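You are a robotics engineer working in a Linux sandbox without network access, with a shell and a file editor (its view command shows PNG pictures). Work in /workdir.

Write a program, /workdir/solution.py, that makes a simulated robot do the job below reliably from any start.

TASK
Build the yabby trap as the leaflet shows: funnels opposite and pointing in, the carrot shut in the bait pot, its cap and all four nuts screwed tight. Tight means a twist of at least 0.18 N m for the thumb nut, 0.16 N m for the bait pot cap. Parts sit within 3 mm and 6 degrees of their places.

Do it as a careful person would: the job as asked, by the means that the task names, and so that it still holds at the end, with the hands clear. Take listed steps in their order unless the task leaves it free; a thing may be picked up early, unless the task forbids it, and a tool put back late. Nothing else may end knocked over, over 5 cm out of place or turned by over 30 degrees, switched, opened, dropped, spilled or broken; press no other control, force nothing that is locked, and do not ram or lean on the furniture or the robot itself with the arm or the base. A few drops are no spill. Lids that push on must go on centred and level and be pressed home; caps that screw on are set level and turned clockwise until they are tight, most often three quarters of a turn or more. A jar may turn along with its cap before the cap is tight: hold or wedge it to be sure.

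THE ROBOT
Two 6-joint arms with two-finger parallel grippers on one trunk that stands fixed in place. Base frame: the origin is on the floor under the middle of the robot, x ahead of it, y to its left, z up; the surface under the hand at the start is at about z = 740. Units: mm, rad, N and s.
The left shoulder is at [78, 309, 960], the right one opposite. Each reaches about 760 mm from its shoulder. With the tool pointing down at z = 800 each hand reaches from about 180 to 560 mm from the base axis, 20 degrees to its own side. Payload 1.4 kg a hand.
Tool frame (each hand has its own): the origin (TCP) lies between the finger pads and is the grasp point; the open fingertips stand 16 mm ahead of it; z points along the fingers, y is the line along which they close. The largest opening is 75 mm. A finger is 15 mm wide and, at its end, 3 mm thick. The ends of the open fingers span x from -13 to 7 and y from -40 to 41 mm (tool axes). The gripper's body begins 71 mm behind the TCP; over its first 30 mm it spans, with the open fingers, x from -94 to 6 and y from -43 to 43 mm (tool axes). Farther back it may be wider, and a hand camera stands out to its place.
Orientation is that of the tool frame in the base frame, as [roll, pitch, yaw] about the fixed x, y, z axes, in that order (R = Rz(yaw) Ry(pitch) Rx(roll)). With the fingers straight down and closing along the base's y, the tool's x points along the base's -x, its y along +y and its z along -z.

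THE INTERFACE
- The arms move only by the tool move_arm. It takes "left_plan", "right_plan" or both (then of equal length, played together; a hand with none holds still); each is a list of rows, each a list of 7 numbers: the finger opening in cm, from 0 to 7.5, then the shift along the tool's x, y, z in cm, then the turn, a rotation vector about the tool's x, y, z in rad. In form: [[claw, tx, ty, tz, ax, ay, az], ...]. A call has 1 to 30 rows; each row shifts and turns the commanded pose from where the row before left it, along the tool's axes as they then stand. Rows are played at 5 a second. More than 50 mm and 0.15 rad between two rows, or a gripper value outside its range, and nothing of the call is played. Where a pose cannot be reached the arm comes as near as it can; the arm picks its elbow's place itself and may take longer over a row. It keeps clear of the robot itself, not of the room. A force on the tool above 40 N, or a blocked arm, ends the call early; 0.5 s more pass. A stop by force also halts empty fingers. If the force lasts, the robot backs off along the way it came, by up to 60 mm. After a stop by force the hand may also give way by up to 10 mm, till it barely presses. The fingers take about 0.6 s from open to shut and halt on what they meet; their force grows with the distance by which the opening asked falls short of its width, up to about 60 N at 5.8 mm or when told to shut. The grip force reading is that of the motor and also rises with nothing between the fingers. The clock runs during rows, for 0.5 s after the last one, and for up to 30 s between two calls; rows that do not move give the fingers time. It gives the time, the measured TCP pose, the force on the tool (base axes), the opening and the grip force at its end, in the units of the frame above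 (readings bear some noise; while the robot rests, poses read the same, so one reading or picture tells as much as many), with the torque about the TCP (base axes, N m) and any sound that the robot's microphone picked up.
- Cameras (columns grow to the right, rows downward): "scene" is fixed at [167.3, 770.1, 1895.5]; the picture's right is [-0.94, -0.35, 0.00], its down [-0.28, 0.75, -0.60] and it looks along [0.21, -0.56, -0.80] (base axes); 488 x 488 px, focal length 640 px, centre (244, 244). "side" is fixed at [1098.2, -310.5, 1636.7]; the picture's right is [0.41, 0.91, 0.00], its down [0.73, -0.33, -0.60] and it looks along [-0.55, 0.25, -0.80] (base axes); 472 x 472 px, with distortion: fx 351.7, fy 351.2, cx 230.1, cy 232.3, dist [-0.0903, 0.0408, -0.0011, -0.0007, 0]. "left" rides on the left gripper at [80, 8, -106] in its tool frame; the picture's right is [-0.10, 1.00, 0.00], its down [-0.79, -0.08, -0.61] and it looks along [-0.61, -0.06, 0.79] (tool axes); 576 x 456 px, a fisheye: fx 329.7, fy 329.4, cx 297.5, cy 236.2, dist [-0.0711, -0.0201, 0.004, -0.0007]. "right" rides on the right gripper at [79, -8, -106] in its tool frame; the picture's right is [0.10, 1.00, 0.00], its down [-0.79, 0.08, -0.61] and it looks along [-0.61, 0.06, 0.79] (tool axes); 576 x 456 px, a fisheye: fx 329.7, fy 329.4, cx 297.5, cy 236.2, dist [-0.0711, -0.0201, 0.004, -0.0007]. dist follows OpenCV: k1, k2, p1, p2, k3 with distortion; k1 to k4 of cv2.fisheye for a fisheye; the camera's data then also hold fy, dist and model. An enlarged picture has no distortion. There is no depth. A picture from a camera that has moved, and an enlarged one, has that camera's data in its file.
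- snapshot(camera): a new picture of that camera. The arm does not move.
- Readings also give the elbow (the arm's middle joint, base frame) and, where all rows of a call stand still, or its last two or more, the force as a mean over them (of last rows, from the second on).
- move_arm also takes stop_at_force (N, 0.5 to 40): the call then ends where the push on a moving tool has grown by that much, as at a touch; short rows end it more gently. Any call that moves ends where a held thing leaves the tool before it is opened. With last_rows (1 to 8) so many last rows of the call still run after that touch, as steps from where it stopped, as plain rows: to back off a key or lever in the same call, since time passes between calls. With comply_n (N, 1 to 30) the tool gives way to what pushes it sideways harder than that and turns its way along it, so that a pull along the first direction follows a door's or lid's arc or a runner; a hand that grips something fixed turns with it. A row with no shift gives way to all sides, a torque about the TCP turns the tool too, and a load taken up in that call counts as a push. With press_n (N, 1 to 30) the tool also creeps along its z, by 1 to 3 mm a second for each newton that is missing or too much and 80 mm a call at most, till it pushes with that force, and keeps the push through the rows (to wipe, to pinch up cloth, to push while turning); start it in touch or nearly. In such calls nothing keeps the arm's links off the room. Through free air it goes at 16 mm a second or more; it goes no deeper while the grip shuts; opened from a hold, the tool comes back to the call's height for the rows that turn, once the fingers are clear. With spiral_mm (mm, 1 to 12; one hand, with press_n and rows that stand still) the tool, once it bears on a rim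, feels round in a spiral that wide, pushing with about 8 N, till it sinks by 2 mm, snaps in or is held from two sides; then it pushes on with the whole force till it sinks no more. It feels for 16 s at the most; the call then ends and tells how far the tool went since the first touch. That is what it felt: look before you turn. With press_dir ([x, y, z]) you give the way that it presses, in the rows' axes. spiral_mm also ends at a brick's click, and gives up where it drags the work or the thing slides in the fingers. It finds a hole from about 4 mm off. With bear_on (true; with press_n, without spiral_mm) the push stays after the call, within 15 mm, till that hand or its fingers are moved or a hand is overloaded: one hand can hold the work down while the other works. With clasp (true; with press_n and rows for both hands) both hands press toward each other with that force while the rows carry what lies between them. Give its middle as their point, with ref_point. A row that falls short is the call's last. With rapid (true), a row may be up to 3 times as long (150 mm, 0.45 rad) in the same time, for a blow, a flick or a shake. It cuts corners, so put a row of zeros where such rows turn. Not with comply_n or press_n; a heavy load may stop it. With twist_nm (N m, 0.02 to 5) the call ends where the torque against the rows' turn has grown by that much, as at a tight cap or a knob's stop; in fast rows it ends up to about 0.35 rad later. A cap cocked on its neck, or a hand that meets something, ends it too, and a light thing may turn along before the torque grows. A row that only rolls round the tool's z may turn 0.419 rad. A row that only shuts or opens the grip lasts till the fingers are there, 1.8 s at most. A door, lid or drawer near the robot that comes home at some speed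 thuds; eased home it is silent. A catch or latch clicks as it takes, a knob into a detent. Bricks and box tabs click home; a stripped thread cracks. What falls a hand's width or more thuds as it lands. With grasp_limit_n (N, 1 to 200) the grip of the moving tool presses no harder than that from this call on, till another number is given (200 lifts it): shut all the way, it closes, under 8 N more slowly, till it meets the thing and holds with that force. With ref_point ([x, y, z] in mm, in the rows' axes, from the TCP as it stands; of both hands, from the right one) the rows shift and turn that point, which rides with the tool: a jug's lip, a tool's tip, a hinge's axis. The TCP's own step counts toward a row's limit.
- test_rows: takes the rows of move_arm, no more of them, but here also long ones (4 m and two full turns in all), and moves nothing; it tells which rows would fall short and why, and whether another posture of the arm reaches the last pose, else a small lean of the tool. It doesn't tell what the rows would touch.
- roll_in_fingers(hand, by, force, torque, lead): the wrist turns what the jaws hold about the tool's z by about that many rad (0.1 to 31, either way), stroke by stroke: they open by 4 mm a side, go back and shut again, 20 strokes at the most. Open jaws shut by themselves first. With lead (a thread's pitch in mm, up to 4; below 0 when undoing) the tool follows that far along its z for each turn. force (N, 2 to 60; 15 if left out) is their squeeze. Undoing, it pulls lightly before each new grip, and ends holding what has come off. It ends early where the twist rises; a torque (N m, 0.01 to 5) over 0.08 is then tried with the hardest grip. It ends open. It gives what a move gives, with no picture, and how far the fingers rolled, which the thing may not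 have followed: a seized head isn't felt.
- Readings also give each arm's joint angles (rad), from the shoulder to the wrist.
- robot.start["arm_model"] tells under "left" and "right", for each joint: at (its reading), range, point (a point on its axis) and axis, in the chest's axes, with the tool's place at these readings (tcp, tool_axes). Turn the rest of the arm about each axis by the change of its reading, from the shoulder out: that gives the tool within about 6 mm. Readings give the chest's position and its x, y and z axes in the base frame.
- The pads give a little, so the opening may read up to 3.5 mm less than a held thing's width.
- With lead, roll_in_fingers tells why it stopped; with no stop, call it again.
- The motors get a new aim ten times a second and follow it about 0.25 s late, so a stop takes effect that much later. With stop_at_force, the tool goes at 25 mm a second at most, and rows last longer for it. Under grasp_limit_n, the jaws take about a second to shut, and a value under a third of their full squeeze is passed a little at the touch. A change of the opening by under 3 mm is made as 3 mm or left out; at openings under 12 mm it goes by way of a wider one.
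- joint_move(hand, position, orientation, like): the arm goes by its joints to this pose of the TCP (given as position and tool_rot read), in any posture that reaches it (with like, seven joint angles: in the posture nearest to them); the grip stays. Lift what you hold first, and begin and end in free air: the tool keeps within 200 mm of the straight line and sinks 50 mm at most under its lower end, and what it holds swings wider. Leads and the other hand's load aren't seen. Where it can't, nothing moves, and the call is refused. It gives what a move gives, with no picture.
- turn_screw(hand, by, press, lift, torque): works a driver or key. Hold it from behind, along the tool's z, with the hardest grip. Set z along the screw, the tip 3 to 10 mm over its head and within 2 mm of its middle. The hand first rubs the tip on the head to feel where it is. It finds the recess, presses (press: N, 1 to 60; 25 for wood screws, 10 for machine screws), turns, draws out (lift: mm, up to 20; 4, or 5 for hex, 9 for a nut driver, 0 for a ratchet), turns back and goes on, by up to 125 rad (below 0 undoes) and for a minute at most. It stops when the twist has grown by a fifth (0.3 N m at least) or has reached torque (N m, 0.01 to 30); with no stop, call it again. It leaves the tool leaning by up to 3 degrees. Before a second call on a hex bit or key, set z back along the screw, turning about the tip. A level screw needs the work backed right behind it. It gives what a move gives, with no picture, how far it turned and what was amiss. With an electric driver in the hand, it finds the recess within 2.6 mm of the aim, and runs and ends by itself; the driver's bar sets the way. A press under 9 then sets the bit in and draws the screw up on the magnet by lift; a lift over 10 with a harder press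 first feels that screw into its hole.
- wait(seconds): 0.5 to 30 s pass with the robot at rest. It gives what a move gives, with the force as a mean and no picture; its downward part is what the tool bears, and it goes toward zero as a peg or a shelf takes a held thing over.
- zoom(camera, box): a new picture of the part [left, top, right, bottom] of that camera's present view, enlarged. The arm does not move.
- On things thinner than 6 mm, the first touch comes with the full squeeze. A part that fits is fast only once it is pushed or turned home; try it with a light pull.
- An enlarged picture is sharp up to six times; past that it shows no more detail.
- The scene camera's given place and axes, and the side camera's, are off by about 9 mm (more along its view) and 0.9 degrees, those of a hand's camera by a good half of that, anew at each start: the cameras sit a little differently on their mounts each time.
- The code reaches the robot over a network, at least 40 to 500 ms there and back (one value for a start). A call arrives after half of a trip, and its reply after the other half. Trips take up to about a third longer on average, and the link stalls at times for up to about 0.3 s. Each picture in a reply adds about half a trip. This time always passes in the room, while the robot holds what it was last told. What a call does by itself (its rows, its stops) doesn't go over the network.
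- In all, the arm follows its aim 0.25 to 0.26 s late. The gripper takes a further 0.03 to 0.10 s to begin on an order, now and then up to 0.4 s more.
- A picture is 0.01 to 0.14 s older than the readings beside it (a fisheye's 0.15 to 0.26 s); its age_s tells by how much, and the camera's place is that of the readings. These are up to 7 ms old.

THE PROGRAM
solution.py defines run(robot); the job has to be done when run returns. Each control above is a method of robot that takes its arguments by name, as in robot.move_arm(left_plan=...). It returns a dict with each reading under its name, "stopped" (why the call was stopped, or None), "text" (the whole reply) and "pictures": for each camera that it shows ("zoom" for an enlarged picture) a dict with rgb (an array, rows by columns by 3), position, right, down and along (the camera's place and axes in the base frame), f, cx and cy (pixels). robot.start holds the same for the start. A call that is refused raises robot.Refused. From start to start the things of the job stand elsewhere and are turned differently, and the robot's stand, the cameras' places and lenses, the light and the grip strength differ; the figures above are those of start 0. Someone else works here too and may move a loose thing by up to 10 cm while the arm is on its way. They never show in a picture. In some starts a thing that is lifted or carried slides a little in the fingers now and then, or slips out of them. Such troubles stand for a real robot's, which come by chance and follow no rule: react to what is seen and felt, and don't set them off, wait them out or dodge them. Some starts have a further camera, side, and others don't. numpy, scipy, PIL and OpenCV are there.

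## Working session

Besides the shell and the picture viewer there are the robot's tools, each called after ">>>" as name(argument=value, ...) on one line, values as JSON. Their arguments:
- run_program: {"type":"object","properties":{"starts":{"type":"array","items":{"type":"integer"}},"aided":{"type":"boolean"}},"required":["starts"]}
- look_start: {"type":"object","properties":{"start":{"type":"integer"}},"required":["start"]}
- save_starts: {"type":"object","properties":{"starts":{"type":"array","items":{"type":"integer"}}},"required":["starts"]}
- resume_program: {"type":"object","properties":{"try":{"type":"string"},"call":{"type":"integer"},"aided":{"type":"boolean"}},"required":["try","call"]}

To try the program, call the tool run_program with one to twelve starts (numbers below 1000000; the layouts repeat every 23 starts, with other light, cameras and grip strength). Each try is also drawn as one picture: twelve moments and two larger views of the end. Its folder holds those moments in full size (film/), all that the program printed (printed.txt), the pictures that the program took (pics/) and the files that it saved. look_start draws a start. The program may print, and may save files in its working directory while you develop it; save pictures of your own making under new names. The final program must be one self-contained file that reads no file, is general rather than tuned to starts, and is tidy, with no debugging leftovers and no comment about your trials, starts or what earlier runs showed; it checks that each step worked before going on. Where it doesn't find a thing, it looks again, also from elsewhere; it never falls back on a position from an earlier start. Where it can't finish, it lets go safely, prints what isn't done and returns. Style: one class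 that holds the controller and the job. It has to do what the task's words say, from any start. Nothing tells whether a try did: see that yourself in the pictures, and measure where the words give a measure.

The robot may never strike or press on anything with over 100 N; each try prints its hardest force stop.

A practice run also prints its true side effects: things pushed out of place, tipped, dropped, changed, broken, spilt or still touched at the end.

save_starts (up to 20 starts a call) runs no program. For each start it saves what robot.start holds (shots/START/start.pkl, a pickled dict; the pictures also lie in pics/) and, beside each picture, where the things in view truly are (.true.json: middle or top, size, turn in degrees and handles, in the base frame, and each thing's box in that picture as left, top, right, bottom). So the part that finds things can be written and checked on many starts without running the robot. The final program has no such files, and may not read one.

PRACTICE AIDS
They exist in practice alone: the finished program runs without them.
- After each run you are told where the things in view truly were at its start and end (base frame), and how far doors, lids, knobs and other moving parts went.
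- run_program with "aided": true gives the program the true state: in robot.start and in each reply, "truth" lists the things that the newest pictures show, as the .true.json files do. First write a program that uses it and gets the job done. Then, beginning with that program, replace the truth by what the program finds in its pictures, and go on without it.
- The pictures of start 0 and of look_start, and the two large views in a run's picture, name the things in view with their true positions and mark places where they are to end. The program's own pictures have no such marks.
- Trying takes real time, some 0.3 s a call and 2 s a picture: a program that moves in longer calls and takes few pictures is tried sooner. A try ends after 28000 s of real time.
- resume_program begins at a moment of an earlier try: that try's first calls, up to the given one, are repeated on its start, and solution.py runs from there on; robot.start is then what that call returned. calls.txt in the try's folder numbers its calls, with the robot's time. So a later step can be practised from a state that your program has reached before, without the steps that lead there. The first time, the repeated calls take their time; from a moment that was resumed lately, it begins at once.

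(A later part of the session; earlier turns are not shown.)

>>> run_program(starts=[344,347,350,351,352,353,354,355,356,357,358,359])

```text
start 344: the program ran to its end; ended at 2173 s after 1191 calls; force stops 0; side effects: none; picture: runs/050_start344/film.png
truly, at the start (base frame, mm): yabby trap base middle [411.0, 402.0, 811.0], turned -41.0 degrees; corner post middle [-20.0, 568.0, 796.0], turned -61.0 degrees; mesh wall middle [253.0, 525.0, 800.0], turned 44.0 degrees; corner post middle [40.0, 547.0, 796.0], turned -61.0 degrees; mesh wall middle [216.0, 564.0, 800.0], turned 44.0 degrees; corner post middle [-25.0, 627.0, 796.0], turned -81.0 degrees; funnel wall middle [172.0, 610.0, 800.0], turned 44.0 degrees; corner post middle [94.0, 700.0, 796.0], turned -63.0 degrees; funnel wall middle [135.0, 648.0, 800.0], turned 44.0 degrees; carrot chunk middle [391.0, -82.0, 764.0], turned 70.0 degrees; top rim middle [592.0, 165.0, 764.0], turned -48.0 degrees; thumb nut middle [279.0, 213.0, 746.0], turned -79.0 degrees; thumb nut middle [273.0, 121.0, 746.0], turned 49.0 degrees; thumb nut middle [476.0, 44.0, 746.0], turned 28.0 degrees; thumb nut middle [247.0, 161.0, 746.0], turned 159.0 degrees; bait pot cap middle [665.0, -51.0, 752.0], turned 80.0 degrees
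truly, at the end (base frame, mm): yabby trap base middle [318.0, 16.0, 811.0], turned 1.0 degrees; corner post middle [431.0, -95.0, 806.0], turned 179.0 degrees; mesh wall middle [430.0, 17.0, 808.0], turned -90.0 degrees; corner post middle [205.0, 126.0, 806.0], turned -90.0 degrees; mesh wall middle [206.0, 15.0, 808.0], turned -89.0 degrees; corner post middle [207.0, -97.0, 806.0], turned -179.0 degrees; funnel wall middle [318.0, -86.0, 808.0], turned 1.0 degrees; corner post middle [429.0, 129.0, 806.0], turned -178.0 degrees; funnel wall middle [316.0, 118.0, 808.0], turned -179.0 degrees; top rim middle [318.0, 14.0, 886.0], turned 1.0 degrees; thumb nut middle [429.0, 129.0, 876.0], turned -59.0 degrees; thumb nut middle [207.0, -97.0, 876.0], turned 131.0 degrees; thumb nut middle [431.0, -95.0, 876.0], turned 35.0 degrees; thumb nut middle [205.0, 127.0, 876.0], turned 101.0 degrees; bait pot cap middle [318.0, 16.0, 791.0], turned 0.0 degrees; wall rack middle [199.0, 583.0, 755.0], turned 44.0 degrees
Setback: the rim is not where it was.
The trap is built.
1191 calls 2173 s; cpu 130

start 347: the program ran to its end; ended at 1949 s after 958 calls; force stops 0; side effects: none; picture: runs/050_start347/film.png
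truly, at the start (base frame, mm): yabby trap base middle [610.0, 52.0, 811.0], turned -97.0 degrees; corner post middle [351.0, 443.0, 796.0], turned -120.0 degrees; mesh wall middle [556.0, 237.0, 800.0], turned 4.0 degrees; corner post middle [391.0, 382.0, 796.0], turned -98.0 degrees; mesh wall middle [552.0, 291.0, 800.0], turned 4.0 degrees; corner post middle [443.0, 519.0, 796.0], turned -52.0 degrees; funnel wall middle [548.0, 354.0, 800.0], turned 4.0 degrees; corner post middle [661.0, 483.0, 796.0], turned -82.0 degrees; funnel wall middle [544.0, 407.0, 800.0], turned 4.0 degrees; carrot chunk middle [493.0, -367.0, 764.0], turned 157.0 degrees; top rim middle [740.0, -278.0, 764.0], turned -17.0 degrees; thumb nut middle [504.0, -247.0, 746.0], turned 36.0 degrees; thumb nut middle [368.0, -115.0, 746.0], turned 107.0 degrees; thumb nut middle [248.0, -197.0, 746.0], turned 43.0 degrees; thumb nut middle [517.0, -525.0, 746.0], turned 108.0 degrees; bait pot cap middle [365.0, -267.0, 752.0], turned -46.0 degrees
truly, at the end (base frame, mm): yabby trap base middle [322.0, -3.0, 811.0], turned -93.0 degrees; corner post middle [204.0, -109.0, 806.0], turned 177.0 degrees; mesh wall middle [433.0, -9.0, 808.0], turned -92.0 degrees; corner post middle [215.0, 115.0, 806.0], turned -93.0 degrees; mesh wall middle [210.0, 3.0, 808.0], turned -93.0 degrees; corner post middle [439.0, 104.0, 806.0], turned -93.0 degrees; funnel wall middle [316.0, -106.0, 808.0], turned -3.0 degrees; corner post middle [428.0, -120.0, 806.0], turned -96.0 degrees; funnel wall middle [327.0, 101.0, 808.0], turned 177.0 degrees; top rim middle [321.0, -4.0, 886.0], turned -3.0 degrees; thumb nut middle [428.0, -121.0, 876.0], turned 31.0 degrees; thumb nut middle [204.0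, -110.0, 876.0], turned 104.0 degrees; thumb nut middle [439.0, 103.0, 876.0], turned -60.0 degrees; thumb nut middle [215.0, 114.0, 876.0], turned -173.0 degrees; bait pot cap middle [322.0, -3.0, 791.0], turned -53.0 degrees; wall rack middle [550.0, 315.0, 755.0], turned 4.0 degrees
The trap is built.
958 calls 1949 s; cpu 93

start 350: the program ran to its end; ended at 2132 s after 1089 calls; force stops 0; side effects: none; picture: runs/050_start350/film.png
truly, at the start (base frame, mm): yabby trap base middle [602.0, 49.0, 811.0], turned -96.0 degrees; corner post middle [605.0, 546.0, 796.0], turned -99.0 degrees; mesh wall middle [485.0, 238.0, 800.0], turned 1.0 degrees; corner post middle [452.0, 489.0, 796.0], turned -122.0 degrees; mesh wall middle [484.0, 292.0, 800.0], turned 1.0 degrees; corner post middle [675.0, 458.0, 796.0], turned -99.0 degrees; funnel wall middle [482.0, 355.0, 800.0], turned 1.0 degrees; corner post middle [665.0, 374.0, 796.0], turned -88.0 degrees; funnel wall middle [481.0, 409.0, 800.0], turned 1.0 degrees; carrot chunk middle [407.0, -459.0, 764.0], turned -143.0 degrees; top rim middle [632.0, -261.0, 764.0], turned -99.0 degrees; thumb nut middle [354.0, -55.0, 746.0], turned -68.0 degrees; thumb nut middle [275.0, -283.0, 746.0], turned 133.0 degrees; thumb nut middle [328.0, -266.0, 746.0], turned -25.0 degrees; thumb nut middle [420.0, -136.0, 746.0], turned 14.0 degrees; bait pot cap middle [550.0, -496.0, 752.0], turned 33.0 degrees
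truly, at the end (base frame, mm): yabby trap base middle [324.0, -5.0, 811.0], turned -91.0 degrees; corner post middle [437.0, 106.0, 806.0], turned -89.0 degrees; mesh wall middle [436.0, -5.0, 808.0], turned -91.0 degrees; corner post middle [214.0, 109.0, 806.0], turned 179.0 degrees; mesh wall middle [212.0, -3.0, 808.0], turned -91.0 degrees; corner post middle [435.0, -118.0, 806.0], turned 176.0 degrees; funnel wall middle [322.0, -106.0, 808.0], turned -1.0 degrees; corner post middle [211.0, -115.0, 806.0], turned -89.0 degrees; funnel wall middle [325.0, 99.0, 808.0], turned 179.0 degrees; top rim middle [324.0, -4.0, 886.0], turned -1.0 degrees; thumb nut middle [214.0, 109.0, 876.0], turned -100.0 degrees; thumb nut middle [211.0, -115.0, 876.0], turned 82.0 degrees; thumb nut middle [435.0, -118.0, 876.0], turned -34.0 degrees; thumb nut middle [438.0, 106.0, 876.0], turned -66.0 degrees; bait pot cap middle [324.0, -5.0, 791.0], turned 161.0 degrees; wall rack middle [484.0, 321.0, 755.0], turned 1.0 degrees
The trap is built.
1089 calls 2132 s; cpu 96

start 351: the program ran to its end; ended at 2105 s after 988 calls; force stops 0; side effects: none; picture: runs/050_start351/film.png
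truly, at the start (base frame, mm): yabby trap base middle [583.0, 15.0, 811.0], turned -91.0 degrees; corner post middle [438.0, 491.0, 796.0], turned -123.0 degrees; mesh wall middle [565.0, 194.0, 800.0], turned 0.0 degrees; corner post middle [422.0, 372.0, 796.0], turned -116.0 degrees; mesh wall middle [565.0, 248.0, 800.0], turned 0.0 degrees; corner post middle [485.0, 441.0, 796.0], turned -64.0 degrees; funnel wall middle [566.0, 311.0, 800.0], turned 0.0 degrees; corner post middle [414.0, 280.0, 796.0], turned -55.0 degrees; funnel wall middle [566.0, 365.0, 800.0], turned 0.0 degrees; carrot chunk middle [538.0, -314.0, 764.0], turned 155.0 degrees; top rim middle [719.0, -310.0, 764.0], turned -97.0 degrees; thumb nut middle [334.0, -155.0, 746.0], turned -2.0 degrees; thumb nut middle [417.0, -84.0, 746.0], turned 126.0 degrees; thumb nut middle [323.0, -413.0, 746.0], turned 98.0 degrees; thumb nut middle [378.0, -310.0, 746.0], turned 19.0 degrees; bait pot cap middle [392.0, -546.0, 752.0], turned -72.0 degrees
truly, at the end (base frame, mm): yabby trap base middle [328.0, -3.0, 811.0], turned -92.0 degrees; corner post middle [443.0, 105.0, 806.0], turned -91.0 degrees; mesh wall middle [439.0, -7.0, 808.0], turned -92.0 degrees; corner post middle [212.0, -112.0, 806.0], turned -92.0 degrees; mesh wall middle [215.0, 1.0, 808.0], turned -91.0 degrees; corner post middle [219.0, 112.0, 806.0], turned -93.0 degrees; funnel wall middle [324.0, -106.0, 808.0], turned -2.0 degrees; corner post middle [436.0, -119.0, 806.0], turned 175.0 degrees; funnel wall middle [330.0, 99.0, 808.0], turned 178.0 degrees; top rim middle [328.0, -3.0, 886.0], turned -1.0 degrees; thumb nut middle [212.0, -111.0, 876.0], turned -3.0 degrees; thumb nut middle [443.0,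 105.0, 876.0], turned 85.0 degrees; thumb nut middle [436.0, -119.0, 876.0], turned 64.0 degrees; thumb nut middle [219.0, 112.0, 876.0], turned 58.0 degrees; bait pot cap middle [328.0, -3.0, 791.0], turned -46.0 degrees; wall rack middle [566.0, 276.0, 755.0], turned -1.0 degrees
Setback: the nut is not where it was.
The trap is built.
988 calls 2105 s; cpu 93

start 352: the program ran to its end; ended at 2254 s after 1254 calls; force stops 0; side effects: none; picture: runs/050_start352/film.png
truly, at the start (base frame, mm): yabby trap base middle [573.0, 49.0, 811.0], turned -97.0 degrees; corner post middle [593.0, 548.0, 796.0], turned -85.0 degrees; mesh wall middle [519.0, 238.0, 800.0], turned -4.0 degrees; corner post middle [398.0, 469.0, 796.0], turned -81.0 degrees; mesh wall middle [523.0, 292.0, 800.0], turned -4.0 degrees; corner post middle [463.0, 466.0, 796.0], turned -130.0 degrees; funnel wall middle [527.0, 355.0, 800.0], turned -4.0 degrees; corner post middle [528.0, 506.0, 796.0], turned -104.0 degrees; funnel wall middle [531.0, 409.0, 800.0], turned -4.0 degrees; carrot chunk middle [584.0, -427.0, 764.0], turned 130.0 degrees; top rim middle [663.0, -255.0, 764.0], turned -89.0 degrees; thumb nut middle [420.0, -177.0, 746.0], turned 24.0 degrees; thumb nut middle [379.0, 56.0, 746.0], turned -157.0 degrees; thumb nut middle [272.0, -194.0, 746.0], turned 66.0 degrees; thumb nut middle [384.0, -335.0, 746.0], turned 134.0 degrees; bait pot cap middle [468.0, -329.0, 752.0], turned 106.0 degrees
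truly, at the end (base frame, mm): yabby trap base middle [330.0, 15.0, 811.0], turned -91.0 degrees; corner post middle [445.0, 124.0, 806.0], turned -93.0 degrees; mesh wall middle [442.0, 12.0, 808.0], turned -91.0 degrees; corner post middle [215.0, -94.0, 806.0], turned -90.0 degrees; mesh wall middle [218.0, 18.0, 808.0], turned -92.0 degrees; corner post middle [221.0, 129.0, 806.0], turned 177.0 degrees; funnel wall middle [326.0, -87.0, 808.0], turned -1.0 degrees; corner post middle [440.0, -100.0, 806.0], turned 175.0 degrees; funnel wall middle [333.0, 118.0, 808.0], turned 179.0 degrees; top rim middle [331.0, 15.0, 886.0], turned -2.0 degrees; thumb nut middle [221.0, 130.0, 876.0], turned -149.0 degrees; thumb nut middle [457.0, 96.0, 876.0], turned -136.0 degrees; thumb nut middle [440.0, -100.0, 876.0], turned -17.0 degrees; thumb nut middle [216.0, -94.0, 876.0], turned 171.0 degrees; bait pot cap middle [330.0, 15.0, 791.0], turned 99.0 degrees; wall rack middle [525.0, 319.0, 755.0], turned -4.0 degrees
Setback: the fingers missed the nut.
Setback: the nut is not seen in its seat.
Setback: the nut is nowhere to be seen.
Setback: the nut is nowhere to be seen.
Setback: the nut is nowhere to be seen.
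Setback: the nut is nowhere to be seen.
Setback: the nut is nowhere to be seen.
Setback: the nut is nowhere to be seen.
Stopped because the nut is nowhere to be seen. Not done: nut.
1254 calls 2254 s; cpu 126

start 353: the program ran to its end; ended at 1982 s after 1032 calls; force stops 0; side effects: none; picture: runs/050_start353/film.png
truly, at the start (base frame, mm): yabby trap base middle [570.0, 112.0, 811.0], turned -91.0 degrees; corner post middle [354.0, 558.0, 796.0], turned -113.0 degrees; mesh wall middle [552.0, 291.0, 800.0], turned -3.0 degrees; corner post middle [416.0, 526.0, 796.0], turned -131.0 degrees; mesh wall middle [555.0, 345.0, 800.0], turned -3.0 degrees; corner post middle [663.0, 607.0, 796.0], turned -75.0 degrees; funnel wall middle [558.0, 408.0, 800.0], turned -3.0 degrees; corner post middle [573.0, 527.0, 796.0], turned -58.0 degrees; funnel wall middle [561.0, 462.0, 800.0], turned -3.0 degrees; carrot chunk middle [435.0, -298.0, 764.0], turned 106.0 degrees; top rim middle [677.0, -171.0, 764.0], turned -96.0 degrees; thumb nut middle [405.0, -93.0, 746.0], turned -32.0 degrees; thumb nut middle [487.0, -459.0, 746.0], turned 125.0 degrees; thumb nut middle [351.0, -255.0, 746.0], turned 115.0 degrees; thumb nut middle [384.0, -346.0, 746.0], turned -76.0 degrees; bait pot cap middle [329.0, -63.0, 752.0], turned 61.0 degrees
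truly, at the end (base frame, mm): yabby trap base middle [319.0, 7.0, 811.0], turned -89.0 degrees; corner post middle [209.0, -107.0, 806.0], turned -178.0 degrees; mesh wall middle [431.0, 9.0, 808.0], turned -89.0 degrees; corner post middle [205.0, 117.0, 806.0], turned -180.0 degrees; mesh wall middle [208.0, 5.0, 808.0], turned -89.0 degrees; corner post middle [433.0, -103.0, 806.0], turned 177.0 degrees; funnel wall middle [320.0, -95.0, 808.0], turned 1.0 degrees; corner post middle [429.0, 121.0, 806.0], turned -88.0 degrees; funnel wall middle [317.0, 109.0, 808.0], turned -179.0 degrees; top rim middle [319.0, 6.0, 886.0], turned 1.0 degrees; thumb nut middle [430.0, 121.0, 876.0], turned -42.0 degrees; thumb nut middle [433.0, -103.0, 876.0], turned 149.0 degrees; thumb nut middle [209.0, -107.0, 876.0], turned 124.0 degrees; thumb nut middle [206.0, 117.0, 876.0], turned -49.0 degrees; bait pot cap middle [319.0, 7.0, 791.0], turned 68.0 degrees; wall rack middle [557.0, 378.0, 755.0], turned -3.0 degrees
Setback: the nut slipped out of the fingers.
Setback: the nut is not where it was.
The trap is built.
1032 calls 1982 s; cpu 102

start 354: the program ran to its end; ended at 2267 s after 1034 calls; force stops 0; side effects: none; picture: runs/050_start354/film.png
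truly, at the start (base frame, mm): yabby trap base middle [500.0, 213.0, 811.0], turned -91.0 degrees; corner post middle [473.0, 721.0, 796.0], turned -109.0 degrees; mesh wall middle [529.0, 382.0, 800.0], turned 0.0 degrees; corner post middle [308.0, 600.0, 796.0], turned -127.0 degrees; mesh wall middle [529.0, 436.0, 800.0], turned 0.0 degrees; corner post middle [619.0, 690.0, 796.0], turned -72.0 degrees; funnel wall middle [529.0, 499.0, 800.0], turned 0.0 degrees; corner post middle [355.0, 481.0, 796.0], turned -108.0 degrees; funnel wall middle [528.0, 553.0, 800.0], turned 0.0 degrees; carrot chunk middle [619.0, -342.0, 764.0], turned 176.0 degrees; top rim middle [594.0, -134.0, 764.0], turned 103.0 degrees; thumb nut middle [277.0, -70.0, 746.0], turned 116.0 degrees; thumb nut middle [338.0, 207.0, 746.0], turned 115.0 degrees; thumb nut middle [361.0, -115.0, 746.0], turned -118.0 degrees; thumb nut middle [327.0, -318.0, 746.0], turned -157.0 degrees; bait pot cap middle [369.0, -229.0, 752.0], turned -146.0 degrees
truly, at the end (base frame, mm): yabby trap base middle [330.0, -3.0, 811.0], turned -88.0 degrees; corner post middle [438.0, 113.0, 806.0], turned 179.0 degrees; mesh wall middle [219.0, -7.0, 808.0], turned -88.0 degrees; corner post middle [214.0, 105.0, 806.0], turned -179.0 degrees; mesh wall middle [442.0, 1.0, 808.0], turned -88.0 degrees; corner post middle [446.0, -111.0, 806.0], turned 178.0 degrees; funnel wall middle [334.0, -105.0, 808.0], turned 2.0 degrees; corner post middle [222.0, -118.0, 806.0], turned -176.0 degrees; funnel wall middle [328.0, 100.0, 808.0], turned -178.0 degrees; top rim middle [330.0, -4.0, 886.0], turned -178.0 degrees; thumb nut middle [222.0, -118.0, 876.0], turned 65.0 degrees; thumb nut middle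 [438.0, 113.0, 876.0], turned 19.0 degrees; thumb nut middle [215.0, 106.0, 876.0], turned -119.0 degrees; thumb nut middle [446.0, -111.0, 876.0], turned 105.0 degrees; bait pot cap middle [330.0, -3.0, 791.0], turned -169.0 degrees; wall rack middle [529.0, 464.0, 755.0], turned 0.0 degrees
The trap is built.
1034 calls 2266 s; cpu 93

start 355: the program ran to its end; ended at 1966 s after 964 calls; force stops 0; side effects: none; picture: runs/050_start355/film.png
truly, at the start (base frame, mm): yabby trap base middle [573.0, -42.0, 811.0], turned -95.0 degrees; corner post middle [413.0, 367.0, 796.0], turned -79.0 degrees; mesh wall middle [567.0, 139.0, 800.0], turned 4.0 degrees; corner post middle [397.0, 314.0, 796.0], turned -84.0 degrees; mesh wall middle [563.0, 192.0, 800.0], turned 4.0 degrees; corner post middle [485.0, 381.0, 796.0], turned -126.0 degrees; funnel wall middle [558.0, 255.0, 800.0], turned 4.0 degrees; corner post middle [595.0, 385.0, 796.0], turned -102.0 degrees; funnel wall middle [554.0, 309.0, 800.0], turned 4.0 degrees; carrot chunk middle [289.0, -198.0, 764.0], turned 18.0 degrees; top rim middle [645.0, -330.0, 764.0], turned -1.0 degrees; thumb nut middle [468.0, -232.0, 746.0], turned -70.0 degrees; thumb nut middle [365.0, 7.0, 746.0], turned -90.0 degrees; thumb nut middle [402.0, -223.0, 746.0], turned 99.0 degrees; thumb nut middle [530.0, -572.0, 746.0], turned 79.0 degrees; bait pot cap middle [445.0, -491.0, 752.0], turned -138.0 degrees
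truly, at the end (base frame, mm): yabby trap base middle [328.0, -5.0, 811.0], turned -92.0 degrees; corner post middle [219.0, 110.0, 806.0], turned 177.0 degrees; mesh wall middle [215.0, -1.0, 808.0], turned -91.0 degrees; corner post middle [212.0, -113.0, 806.0], turned -90.0 degrees; mesh wall middle [440.0, -8.0, 808.0], turned -92.0 degrees; corner post middle [437.0, -120.0, 806.0], turned 175.0 degrees; funnel wall middle [324.0, -108.0, 808.0], turned -2.0 degrees; corner post middle [443.0, 104.0, 806.0], turned -88.0 degrees; funnel wall middle [330.0, 97.0, 808.0], turned 178.0 degrees; top rim middle [327.0, -5.0, 886.0], turned -1.0 degrees; thumb nut middle [213.0, -114.0, 876.0], turned -62.0 degrees; thumb nut middle [219.0, 110.0, 876.0], turned -107.0 degrees; thumb nut middle [443.0, 104.0, 876.0], turned 61.0 degrees; thumb nut middle [437.0, -120.0, 876.0], turned 117.0 degrees; bait pot cap middle [328.0, -5.0, 791.0], turned -114.0 degrees; wall rack middle [561.0, 220.0, 755.0], turned 5.0 degrees
The trap is built.
964 calls 1966 s; cpu 83

start 356: the program ran to its end; ended at 2093 s after 1037 calls; force stops 0; side effects: none; picture: runs/050_start356/film.png
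truly, at the start (base frame, mm): yabby trap base middle [638.0, 105.0, 811.0], turned -87.0 degrees; corner post middle [407.0, 534.0, 796.0], turned -88.0 degrees; mesh wall middle [472.0, 279.0, 800.0], turned -3.0 degrees; corner post middle [488.0, 553.0, 796.0], turned -84.0 degrees; mesh wall middle [475.0, 333.0, 800.0], turned -3.0 degrees; corner post middle [636.0, 560.0, 796.0], turned -110.0 degrees; funnel wall middle [478.0, 396.0, 800.0], turned -3.0 degrees; corner post middle [486.0, 501.0, 796.0], turned -91.0 degrees; funnel wall middle [481.0, 450.0, 800.0], turned -3.0 degrees; carrot chunk middle [382.0, -206.0, 764.0], turned 148.0 degrees; top rim middle [664.0, -214.0, 764.0], turned -93.0 degrees; thumb nut middle [436.0, 88.0, 746.0], turned 17.0 degrees; thumb nut middle [281.0, -305.0, 746.0], turned 141.0 degrees; thumb nut middle [406.0, -118.0, 746.0], turned 120.0 degrees; thumb nut middle [370.0, -7.0, 746.0], turned -115.0 degrees; bait pot cap middle [456.0, -192.0, 752.0], turned -9.0 degrees
truly, at the end (base frame, mm): yabby trap base middle [320.0, -3.0, 811.0], turned -91.0 degrees; corner post middle [206.0, -114.0, 806.0], turned -90.0 degrees; mesh wall middle [431.0, -5.0, 808.0], turned -91.0 degrees; corner post middle [433.0, 108.0, 806.0], turned 179.0 degrees; mesh wall middle [207.0, -1.0, 808.0], turned -91.0 degrees; corner post middle [430.0, -116.0, 806.0], turned 179.0 degrees; funnel wall middle [318.0, -105.0, 808.0], turned -1.0 degrees; corner post middle [209.0, 110.0, 806.0], turned 178.0 degrees; funnel wall middle [321.0, 100.0, 808.0], turned 180.0 degrees; top rim middle [320.0, -4.0, 886.0], turned -1.0 degrees; thumb nut middle [209.0, 110.0, 876.0], turned -175.0 degrees; thumb nut middle [206.0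, -114.0, 876.0], turned 158.0 degrees; thumb nut middle [430.0, -117.0, 876.0], turned 124.0 degrees; thumb nut middle [433.0, 107.0, 876.0], turned 153.0 degrees; bait pot cap middle [320.0, -3.0, 791.0], turned -25.0 degrees; wall rack middle [476.0, 358.0, 755.0], turned -3.0 degrees
Setback: the cap is not where it was.
The trap is built.
1037 calls 2092 s; cpu 96

start 357: the program ran to its end; ended at 1896 s after 1012 calls; force stops 0; side effects: none; picture: runs/050_start357/film.png
truly, at the start (base frame, mm): yabby trap base middle [595.0, 47.0, 811.0], turned -87.0 degrees; corner post middle [477.0, 559.0, 796.0], turned -112.0 degrees; mesh wall middle [539.0, 244.0, 800.0], turned -1.0 degrees; corner post middle [438.0, 489.0, 796.0], turned -117.0 degrees; mesh wall middle [540.0, 298.0, 800.0], turned -1.0 degrees; corner post middle [647.0, 523.0, 796.0], turned -84.0 degrees; funnel wall middle [541.0, 361.0, 800.0], turned -1.0 degrees; corner post middle [488.0, 488.0, 796.0], turned -78.0 degrees; funnel wall middle [542.0, 415.0, 800.0], turned -1.0 degrees; carrot chunk middle [467.0, -436.0, 764.0], turned -132.0 degrees; top rim middle [639.0, -243.0, 764.0], turned -87.0 degrees; thumb nut middle [334.0, 70.0, 746.0], turned 157.0 degrees; thumb nut middle [382.0, -42.0, 746.0], turned -56.0 degrees; thumb nut middle [456.0, -313.0, 746.0], turned -88.0 degrees; thumb nut middle [676.0, -420.0, 746.0], turned -136.0 degrees; bait pot cap middle [381.0, -199.0, 752.0], turned 55.0 degrees
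truly, at the end (base frame, mm): yabby trap base middle [338.0, 11.0, 811.0], turned -88.0 degrees; corner post middle [446.0, 126.0, 806.0], turned -88.0 degrees; mesh wall middle [449.0, 15.0, 808.0], turned -88.0 degrees; corner post middle [230.0, -105.0, 806.0], turned 93.0 degrees; mesh wall middle [226.0, 7.0, 808.0], turned -88.0 degrees; corner post middle [454.0, -97.0, 806.0], turned -179.0 degrees; funnel wall middle [341.0, -91.0, 808.0], turned 2.0 degrees; corner post middle [223.0, 119.0, 806.0], turned -90.0 degrees; funnel wall middle [335.0, 114.0, 808.0], turned -178.0 degrees; top rim middle [338.0, 11.0, 886.0], turned 1.0 degrees; thumb nut middle [223.0, 119.0, 876.0], turned 118.0 degrees; thumb nut middle [230.0, -105.0, 876.0], turned -172.0 degrees; thumb nut middle [454.0, -98.0, 876.0], turned -81.0 degrees; thumb nut middle [447.0, 126.0, 876.0], turned -96.0 degrees; bait pot cap middle [338.0, 11.0, 791.0], turned 51.0 degrees; wall rack middle [541.0, 322.0, 755.0], turned -1.0 degrees
The trap is built.
1012 calls 1896 s; cpu 92

start 358: the program ran to its end; ended at 1881 s after 1021 calls; force stops 0; side effects: none; picture: runs/050_start358/film.png
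truly, at the start (base frame, mm): yabby trap base middle [625.0, -40.0, 811.0], turned -91.0 degrees; corner post middle [374.0, 296.0, 796.0], turned -114.0 degrees; mesh wall middle [558.0, 136.0, 800.0], turned -4.0 degrees; corner post middle [451.0, 365.0, 796.0], turned -69.0 degrees; mesh wall middle [562.0, 190.0, 800.0], turned -4.0 degrees; corner post middle [624.0, 432.0, 796.0], turned -53.0 degrees; funnel wall middle [566.0, 253.0, 800.0], turned -4.0 degrees; corner post middle [426.0, 267.0, 796.0], turned -96.0 degrees; funnel wall middle [570.0, 307.0, 800.0], turned -4.0 degrees; carrot chunk middle [506.0, -543.0, 764.0], turned 135.0 degrees; top rim middle [787.0, -336.0, 764.0], turned -175.0 degrees; thumb nut middle [455.0, -197.0, 746.0], turned 114.0 degrees; thumb nut middle [268.0, -473.0, 746.0], turned 98.0 degrees; thumb nut middle [608.0, -228.0, 746.0], turned -92.0 degrees; thumb nut middle [529.0, -419.0, 746.0], turned 44.0 degrees; bait pot cap middle [348.0, -354.0, 752.0], turned 60.0 degrees
truly, at the end (base frame, mm): yabby trap base middle [323.0, -1.0, 811.0], turned -91.0 degrees; corner post middle [212.0, 112.0, 806.0], turned -92.0 degrees; mesh wall middle [210.0, 1.0, 808.0], turned -91.0 degrees; corner post middle [209.0, -111.0, 806.0], turned -90.0 degrees; mesh wall middle [434.0, -3.0, 808.0], turned -91.0 degrees; corner post middle [436.0, 109.0, 806.0], turned -87.0 degrees; funnel wall middle [320.0, -103.0, 808.0], turned -1.0 degrees; corner post middle [433.0, -115.0, 806.0], turned 178.0 degrees; funnel wall middle [324.0, 101.0, 808.0], turned 179.0 degrees; top rim middle [322.0, -2.0, 886.0], turned 179.0 degrees; thumb nut middle [436.0, 109.0, 876.0], turned 98.0 degrees; thumb nut middle [433.0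, -115.0, 876.0], turned 153.0 degrees; thumb nut middle [212.0, 113.0, 876.0], turned -76.0 degrees; thumb nut middle [209.0, -111.0, 876.0], turned 89.0 degrees; bait pot cap middle [323.0, -1.0, 791.0], turned 67.0 degrees; wall rack middle [564.0, 220.0, 755.0], turned -4.0 degrees
Setback: the nut is not where it was.
The trap is built.
1021 calls 1881 s; cpu 95

start 359: the program ran to its end; ended at 1992 s after 1083 calls; force stops 0; side effects: none; picture: runs/050_start359/film.png
truly, at the start (base frame, mm): yabby trap base middle [598.0, 34.0, 811.0], turned -89.0 degrees; corner post middle [466.0, 547.0, 796.0], turned -55.0 degrees; mesh wall middle [471.0, 221.0, 800.0], turned 2.0 degrees; corner post middle [582.0, 475.0, 796.0], turned -66.0 degrees; mesh wall middle [469.0, 275.0, 800.0], turned 2.0 degrees; corner post middle [412.0, 468.0, 796.0], turned -114.0 degrees; funnel wall middle [467.0, 338.0, 800.0], turned 2.0 degrees; corner post middle [631.0, 460.0, 796.0], turned -75.0 degrees; funnel wall middle [466.0, 392.0, 800.0], turned 2.0 degrees; carrot chunk middle [462.0, -173.0, 764.0], turned 79.0 degrees; top rim middle [729.0, -283.0, 764.0], turned 92.0 degrees; thumb nut middle [330.0, 79.0, 746.0], turned -158.0 degrees; thumb nut middle [479.0, -457.0, 746.0], turned -176.0 degrees; thumb nut middle [330.0, -112.0, 746.0], turned 55.0 degrees; thumb nut middle [309.0, -347.0, 746.0], turned -88.0 degrees; bait pot cap middle [463.0, -390.0, 752.0], turned 44.0 degrees
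truly, at the end (base frame, mm): yabby trap base middle [326.0, -1.0, 811.0], turned -88.0 degrees; corner post middle [434.0, 114.0, 806.0], turned -88.0 degrees; mesh wall middle [437.0, 3.0, 808.0], turned -88.0 degrees; corner post middle [442.0, -109.0, 806.0], turned 180.0 degrees; mesh wall middle [214.0, -5.0, 808.0], turned -88.0 degrees; corner post middle [210.0, 107.0, 806.0], turned -179.0 degrees; funnel wall middle [330.0, -104.0, 808.0], turned 2.0 degrees; corner post middle [218.0, -116.0, 806.0], turned -178.0 degrees; funnel wall middle [322.0, 101.0, 808.0], turned -178.0 degrees; top rim middle [327.0, -1.0, 886.0], turned -178.0 degrees; thumb nut middle [434.0, 115.0, 876.0], turned 166.0 degrees; thumb nut middle [210.0, 107.0, 876.0], turned 128.0 degrees; thumb nut middle [219.0, -117.0, 876.0], turned 9.0 degrees; thumb nut middle [442.0, -109.0, 876.0], turned -59.0 degrees; bait pot cap middle [326.0, -1.0, 791.0], turned 96.0 degrees; wall rack middle [469.0, 301.0, 755.0], turned 2.0 degrees
The trap is built.
1083 calls 1992 s; cpu 100
```

```bash
cd /workdir; cat /tmp/seg.sh; grep -n "fingers missed" runs/050_start352/log.txt | head -3; awk '/> mount nut/{n++} n==4' runs/050_start352/log.txt | grep -v "fit .* \(scene\|side\) \(post\|cap\|carrot\)" | cut -c1-200 | sed -n 1,130p
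```

```text
#!/bin/bash
# [run_]start from to
if [[ $1 == *_* ]]; then f=/workdir/runs/${1%_*}_start${1#*_}/log.txt; else f=$(ls -d /workdir/runs/*start$1 | tail -1)/log.txt; fi
awk -v a=$2 -v b=$3 '$1>=a && $1<=b' $f | grep -v "< wiggle\|> wiggle.*) 0$\| root \[" | sed 's/  */ /g; s/level [0-9.]* //; s/pushed miss/pm/; s/ T \[[^]]*\]//' | cut -c1-${4:-150}
1945: 929 1756   < screw SETBACK the fingers missed the nut
1946: 929 1756  < mount SETBACK the fingers missed the nut
 867 1649  > mount nut
 867 1649   > fetch nut
 867 1649    > recheck
 869 1649     fit 883 scene base match 0.70 level 0.69 n 122 surprise 1.1 stout -0.3 move [ 0.  -0.  -0.  -0.5  0.1  0. ]
 869 1649     fit 884 side base match 0.65 level 0.67 n 216 surprise 2.3 stout 0.1 move [-0.   0.  -0.  -1.1  0.6  0.1]
 869 1649     fit 885 scene nut none
 869 1649     fit 886 side nut match 0.94 level 0.86 n 13 surprise 1.3 stout 0.0 move [ 0.   0.   0.  -0.9  0.4  0.2]
 869 1649     > search
 869 1649    > take nut@299,258 choice(left tilt 10 at [-0.6  0.1 19. ] goal P(442 121 875 y-17 t0) cost 1.45)
 869 1649     > go left P(289 261 818 y165 t10) P(294 260 789 y165 t10) P(299 258 759 y165 t10) P(299 258 794 y165 t10)
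 872 1655     fit 887 left nut match 0.81 level 0.86 n 50 surprise 1.5 stout -0.2 move [ 0.   0.1  0.  -1.3  0.9 -0.3]
 875 1658     fit 888 left nut match 0.84 level 0.90 n 44 surprise 1.1 stout -0.1 move [ 0.  -0.   0.   0.2  0.5  0. ]
 878 1661     fit 889 left nut match 0.84 level 0.90 n 44 surprise 0.3 stout -0.0 move [-0.  -0.  -0.   0.1 -0.   0. ]
 881 1664     grip 0 l tcp [297.3 259.5 759.4] lag [ -3   5  -7 -24   4  -7] F [-0.9, -0.5, 0.8] T [0.03, 0.09, 0.01] gap 24.4 55.1
 882 1666   < fetch nut@303,258 
 882 1666   > insert left
 882 1666    > go left P(441 121 926 y148 t10) P(441 121 901 y148 t10) P(441 121 895 y148 t10)
 883 1670    > view right [nut@444,118 base@326,11] [442.4 120.3 881.9] [200 450] [P(441 121 901 y148 t10) P(441 121 895 y148 t10)]
 884 1677    < view True 
 884 1677    > aim_at left P(442 120 894 y-17 t0) [right]
 885 1677     fit 890 right base match 0.62 level 0.62 n 360 surprise 3.1 stout 1.5 move [ 0.   0.   0.4 -1.   0.8  0.5]
 885 1677     fit 891 right base match 0.60 level 0.61 n 361 surprise 2.4 stout 1.6 move [ 0.1  0.   0.4 -1.1  0.8  0.5]
 885 1677     fit 892 right base match 0.61 level 0.61 n 360 surprise 2.2 stout 1.5 move [ 0.1  0.   0.5 -1.1  0.7  0.5]
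 886 1677     fit 893 right base match 0.57 level 0.80 n 161 surprise 3.4 stout 2.2 move [-0.1  0.  -0.1  0.2 -0.2 -0.3]
 886 1677     fit 894 right nut match 0.82 level 0.72 n 24 surprise 1.9 stout 1.8 move [-0.1 -0.1 -0.   0.5 -0.3  0.5]
 887 1679    > aim_at left P(442 121 882 y-17 t0) [right left]
 888 1679     fit 895 right base match 0.63 level 0.65 n 361 surprise 2.3 stout 1.6 move [-0.   0.   0.1 -0.1  0.2  0.1]
 888 1679     fit 896 right base match 0.64 level 0.65 n 362 surprise 2.2 stout 1.6 move [ 0.   0.   0.1 -0.1  0.2  0.1]
 888 1679     fit 897 right base match 0.64 level 0.65 n 361 surprise 2.0 stout 1.7 move [ 0.   0.   0.2 -0.   0.2  0.1]
 889 1679     fit 898 right base match 0.52 level 0.81 n 176 surprise 2.7 stout 1.9 move [-0.   0.  -0.1  0.1 -0.2 -0.1]
 889 1679     fit 899 right nut match 0.79 level 0.63 n 13 surprise 1.1 stout 1.0 move [ 0.1  0.2 -0.  -0.1 -0.1 -0.8]
 890 1679     fit 900 left base match 0.50 level 0.49 n 358 surprise 1.5 stout 1.2 move [-0.  -0.1  0.   0.3  0.4  0.3]
 890 1679     fit 901 left base match 0.51 level 0.50 n 356 surprise 1.4 stout 1.3 move [-0.  -0.  -0.   0.3  0.4  0.2]
 890 1679     fit 902 left base match 0.50 level 0.49 n 363 surprise 1.4 stout 1.2 move [-0.  -0.  -0.   0.3  0.4  0.3]
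 891 1679     fit 903 left base match 0.49 level 0.51 n 686 surprise 1.6 stout 0.6 move [ 0.  -0.  -0.   0.2  0.1  0.1]
 891 1679     fit 904 left nut match 0.90 level 0.86 n 22 surprise 1.5 stout -0.9 move [ 0.1  0.1  0.  -0.4  0.1 -0.2]
 891 1679    > tap_in left P(442 121 882 y-17 t0)
 892 1683     pushed miss [2.8 0.8 1.3] l tcp [442.7 123.1 900.7] lag [ -4   7  10 -10  -2  -1] F [3.2, -2.0, 3.5] T [-0.01, 0.03, 0.02] gap 24.0 54.8
 892 1683     > wiggle left P(442 121 882 y-17 t0) 0
 893 1684      pushed miss [ 2.1  0.4 -0.4] l tcp [442.2 122.7 900.3] lag [ 5 15 15  4 -3  6] F [0.9, -0.4, 3.6] T [-0.11, 0.0, -0.1] gap 24.0 54.2
 893 1684     < wiggle [ 2.3  0.3 -1.1] 
 893 1684     > wiggle left P(444 122 882 y-17 t0) 2
 894 1690      pushed miss [-0.   1.  -0.1] l tcp [442.3 123.6 900.2] lag [  3  26   5  -4 -14   0] F [0.0, 0.8, 5.6] T [0.01, 0.04, -0.02] gap 24.0 55.0
 894 1690     < wiggle [-0.   1.1 -1.2] 
 894 1690     > is_caught left
 895 1691      pushed miss [1.1 1.1 0.8] l tcp [445.9 129.  901. ] lag [ -5  12 -11  -1  -3  -3] F [-0.7, 0.8, -0.7] T [0.04, 0.05, 0.04] gap 24.0 54.9
 896 1693      pushed miss [5.5 7.5 0.6] l tcp [445.1 126.8 900.9] lag [ 14  -1   3   1 -18  13] F [5.0, -0.1, 2.6] T [-0.01, 0.11, -0.03] gap 24.0 55.5
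 896 1693     < is_caught True 
 896 1693    < tap_in True 
 896 1693    > has_entered left [right] 0
 896 1693     > aim_at left P(442 121 882 y-17 t0) [right]
 897 1693      fit 905 right base match 0.64 level 0.65 n 362 surprise 2.8 stout 1.3 move [ 0.   0.   0.1 -0.2  0.2  0.3]
 897 1693      fit 906 right base match 0.65 level 0.65 n 362 surprise 2.6 stout 1.3 move [ 0.   0.   0.2 -0.2  0.1  0.3]
 897 1693      fit 907 right base match 0.65 level 0.65 n 362 surprise 2.5 stout 1.3 move [ 0.   0.   0.2 -0.2  0.1  0.3]
 898 1693      fit 908 right base match 0.86 level 0.82 n 171 surprise 3.7 stout 0.0 move [-0.   0.   0.2 -0.3  0.3  0.1]
 898 1693      fit 909 right nut match 0.89 level 0.40 n 8 surprise 0.6 stout 0.2 move [ 0.   0.1  0.  -0.3  0.2 -0.3]
 898 1693    < has_entered False 
 899 1695    pushed miss [ 0.7  0.5 -2. ] l tcp [445.8 127.4 911.7] lag [  0 -15 -12   6  -5   1] F [-0.9, 0.3, -2.1] T [0.01, 0.0, 0.01] gap 24.0 55.2
 900 1696    > aim_at left P(441 122 882 y-17 t0) [right left]
 901 1696     fit 910 right base match 0.62 level 0.62 n 364 surprise 2.1 stout 1.3 move [ 0.   0.  -0.   0.2 -0.2  0.2]
 901 1696     fit 911 right base match 0.63 level 0.64 n 362 surprise 1.9 stout 1.3 move [ 0.   0.   0.   0.2 -0.2  0.1]
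 901 1696     fit 912 right base match 0.63 level 0.63 n 368 surprise 1.9 stout 1.3 move [ 0.   0.   0.   0.2 -0.2  0.1]
 902 1696     fit 913 right base match 0.82 level 0.77 n 176 surprise 3.5 stout -0.0 move [ 0.  -0.   0.1 -0.3  0.3  0.2]
 902 1696     fit 914 right nut match 0.88 level 0.75 n 13 surprise 1.0 stout 1.0 move [ 0.   0.1 -0.  -0.1 -0.   0.1]
 903 1696     fit 915 left base match 0.51 level 0.50 n 369 surprise 2.4 stout 1.9 move [ 0.1 -0.  -0.1  0.4 -0.2 -0.2]
 903 1696     fit 916 left base match 0.51 level 0.50 n 365 surprise 1.4 stout 1.4 move [ 0.  -0.  -0.1  0.3  0.1 -0. ]
 903 1696     fit 917 left base match 0.50 level 0.50 n 368 surprise 2.0 stout 1.8 move [ 0.   0.  -0.1  0.4 -0.2 -0.3]
 904 1696     fit 918 left base match 0.48 level 0.49 n 659 surprise 2.0 stout 0.7 move [-0.  -0.  -0.1  0.2  0.2  0. ]
 904 1696     fit 919 left nut match 0.91 level 0.87 n 22 surprise 0.7 stout -0.6 move [ 0.  -0.1  0.   0.1  0.  -0. ]
 904 1696    > tap_in left P(441 121 882 y-17 t0)
 905 1700     pushed miss [1.7 1.4 1.2] l tcp [441.1 123.9 900.9] lag [-5 15 -3 -2  2 -1] F [1.9, -2.7, 1.3] T [0.02, 0.13, 0.03] gap 24.0 55.3
 905 1700     > wiggle left P(441 121 882 y-17 t0) 0
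 906 1701      pushed miss [ 1.2  0.4 -0.6] l tcp [440.6 122.9 900.3] lag [ 4 28  0  6 -9 -2] F [-1.3, 0.6, 2.4] T [-0.07, 0.02, 0.03] gap 24.0 54.8
 906 1701     < wiggle [ 1.3  0.4 -1.3] 
 906 1701     > wiggle left P(443 122 882 y-17 t0) 2
 907 1707      pushed miss [-0.4 -1.1 -0.1] l tcp [440.3 121.8 900.2] lag [ 6 23 10 -8  1  8] F [-4.6, 3.0, 1.5] T [-0.04, -0.02, -0.02] gap 24.0 55.3
 907 1707     < wiggle [-0.5 -1.2 -1.4] 
 907 1707     > is_caught left
 908 1708      pushed miss [-1.  -1.3  0.6] l tcp [442.  124.7 900.8] lag [ -9  11 -10  -5   6  -9] F [-2.1, 0.0, 0.5] T [-0.02, 0.01, 0.02] gap 24.0 54.8
 909 1710      pushed miss [2.8 3.  0.9] l tcp [440.5 120.6 901.2] lag [  9 -15   8 -12   0   7] F [2.0, -1.0, -0.5] T [0.06, 0.04, -0.04] gap 24.0 54.6
 909 1710     < is_caught True 
 909 1710    < tap_in True 
 909 1710    > has_entered left [right] 0
 909 1710     > aim_at left P(441 121 882 y-17 t0) [right]
 910 1710      fit 920 right base match 0.63 level 0.61 n 361 surprise 1.4 stout 1.0 move [ 0.   0.   0.1 -0.1  0.   0.1]
 910 1710      fit 921 right base match 0.62 level 0.60 n 362 surprise 1.4 stout 1.0 move [ 0.   0.   0.1 -0.2 -0.   0.1]
 910 1710      fit 922 right base match 0.61 level 0.59 n 364 surprise 1.4 stout 1.0 move [ 0.   0.   0.1 -0.2 -0.   0.1]
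 911 1710      fit 923 right base match 0.42 level 0.12 n 171 surprise 3.3 stout 0.2 move [-0.1  0.   0.2 -0.1  0.1 -0.2] LOW
 911 1710      fit 924 right nut match 0.94 level 0.54 n 8 surprise 0.2 stout -0.1 move [-0.   0.  -0.   0.1 -0.  -0.1]
 911 1710    < has_entered True 
 912 1712    grip 0 l tcp [439.3 118.9 901.1] lag [ 4 -9  0 -6 -3  4] F [-1.0, 1.7, -1.5] T [0.01, -0.01, -0.04] gap 24.4 15.9
 912 1712    > lower left P(441 121 875 y-17 t0)
 913 1713     pushed miss [ 1.  -1.9  5.1] l tcp [440.  120.7 900.3] lag [ -7  21  19 -20  10  -4] F [-1.5, -0.3, 3.2] T [-0.07, 0.06, 0.0] gap 24.4 16.6
 913 1713    > wiggle left P(441 121 875 y-17 t0) 0 0.00 2.00
 914 1714     pushed miss [ 0.9 -1.8  4.3] l tcp [440.  120.8 899.5] lag [ -2  42  31 -19  16  -1] F [-1.8, -0.5, 7.8] T [-0.03, 0.08, -0.02] gap 24.4 16.5
 914 1714    < wiggle [ 0.9 -2.   4.3] 
 914 1714    > wiggle left P(441 121 875 y-17 t0) 1.50 0.00 2.00
 915 1720     pushed miss [ 1.1 -2.1  4.5] l tcp [440.2 120.5 899.7] lag [ 3 48 11 -9 14  2] F [-3.7, 2.0, 6.1] T [-0.06, 0.03, -0.05] gap 24.4 16.0
 915 1720    < wiggle [ 1.2 -2.3  4.5] 
 915 1720    > wiggle left P(441 121 875 y-17 t0) 3 0.00 2.00
 916 1727     pushed miss [ 1.8 -1.5  4.2] l tcp [440.8 121.1 899.4] lag [ 4 41 31 -6 10  3] F [0.1, -0.3, 8.7] T [-0.02, 0.09, 0.02] gap 24.2 15.7
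 916 1727    < wiggle [ 1.9 -1.6  4.2] 
 916 1727    > release left
 917 1728     pushed miss [0.5 0.3 1.3] l tcp [441.3 121.4 900.7] lag [-1  1 -1 -4  4  0] F [7.1, -3.8, 3.1] T [0.05, 0.02, -0.02] gap 24.2 15.9
 918 1729     grip 48 l tcp [441.3 121.5 900.5] lag [-1  2 -3 -2  5  0] F [-2.5, 0.3, -0.9] T [0.01, -0.03, 0.02] gap 48.2 0.0
 919 1731   < insert None cpu 5
 919 1731   > screw nut@440,121
 919 1731    > go left P(441 122 918 y-89 t0) P(441 122 915 y-118 t0) P(442 122 912 y-147 t0) P(442 121 910 y-176 t0) P(442 121 907 y155 t0) P(442 120 904 y126 t0) P(441 120 901 y97 t0) P(441 120 899 
 919 1731     > rest right
 921 1739     < rest True 
 924 1746    fit 925 left base match 0.57 level 0.56 n 182 surprise 0.7 stout 0.2 move [ 0.  -0.   0.   0.3  0.6 -0.2]
 924 1746    fit 926 left base match 0.65 level 0.64 n 185 surprise 0.9 stout -0.2 move [ 0.   0.   0.   1.1  0.6 -0.2]
 924 1746    fit 927 left base match 0.65 level 0.64 n 185 surprise 0.7 stout -0.1 move [ 0.   0.1  0.   1.1  0.7 -0.2]
 924 1746    fit 928 left nut match 0.07 level 0.07 n 26 surprise 0.8 stout 0.2 move [-0.   0.  -0.   0.1  0.1  2.2] LOW
 926 1752    grip 0 l tcp [441.7 122.6 895.1] lag [ 3  9  3 -8 -3  4] F [-2.2, 1.8, 1.0] T [-0.06, -0.07, -0.03] gap 5.2 28.1
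 926 1752    > release left
 927 1753     pushed miss [-0.3  0.5 -0.1] l tcp [441.5 123.  895. ] lag [ 2  2 -3 -1 -2  3] F [-0.6, 0.7, -0.6] T [0.04, -0.02, 0.02] gap 5.2 28.2
 928 1754     grip 48 l tcp [441.5 122.8 895. ] lag [ 2  2 -2 -2 -2  2] F [-0.3, 0.6, 0.1] T [-0.04, 0.02, -0.02] gap 48.2 0.1
 929 1756   < screw SETBACK the fingers missed the nut
 929 1756  < mount SETBACK the fingers missed the nut
 929 1756  > recover
 929 1756   > search
```

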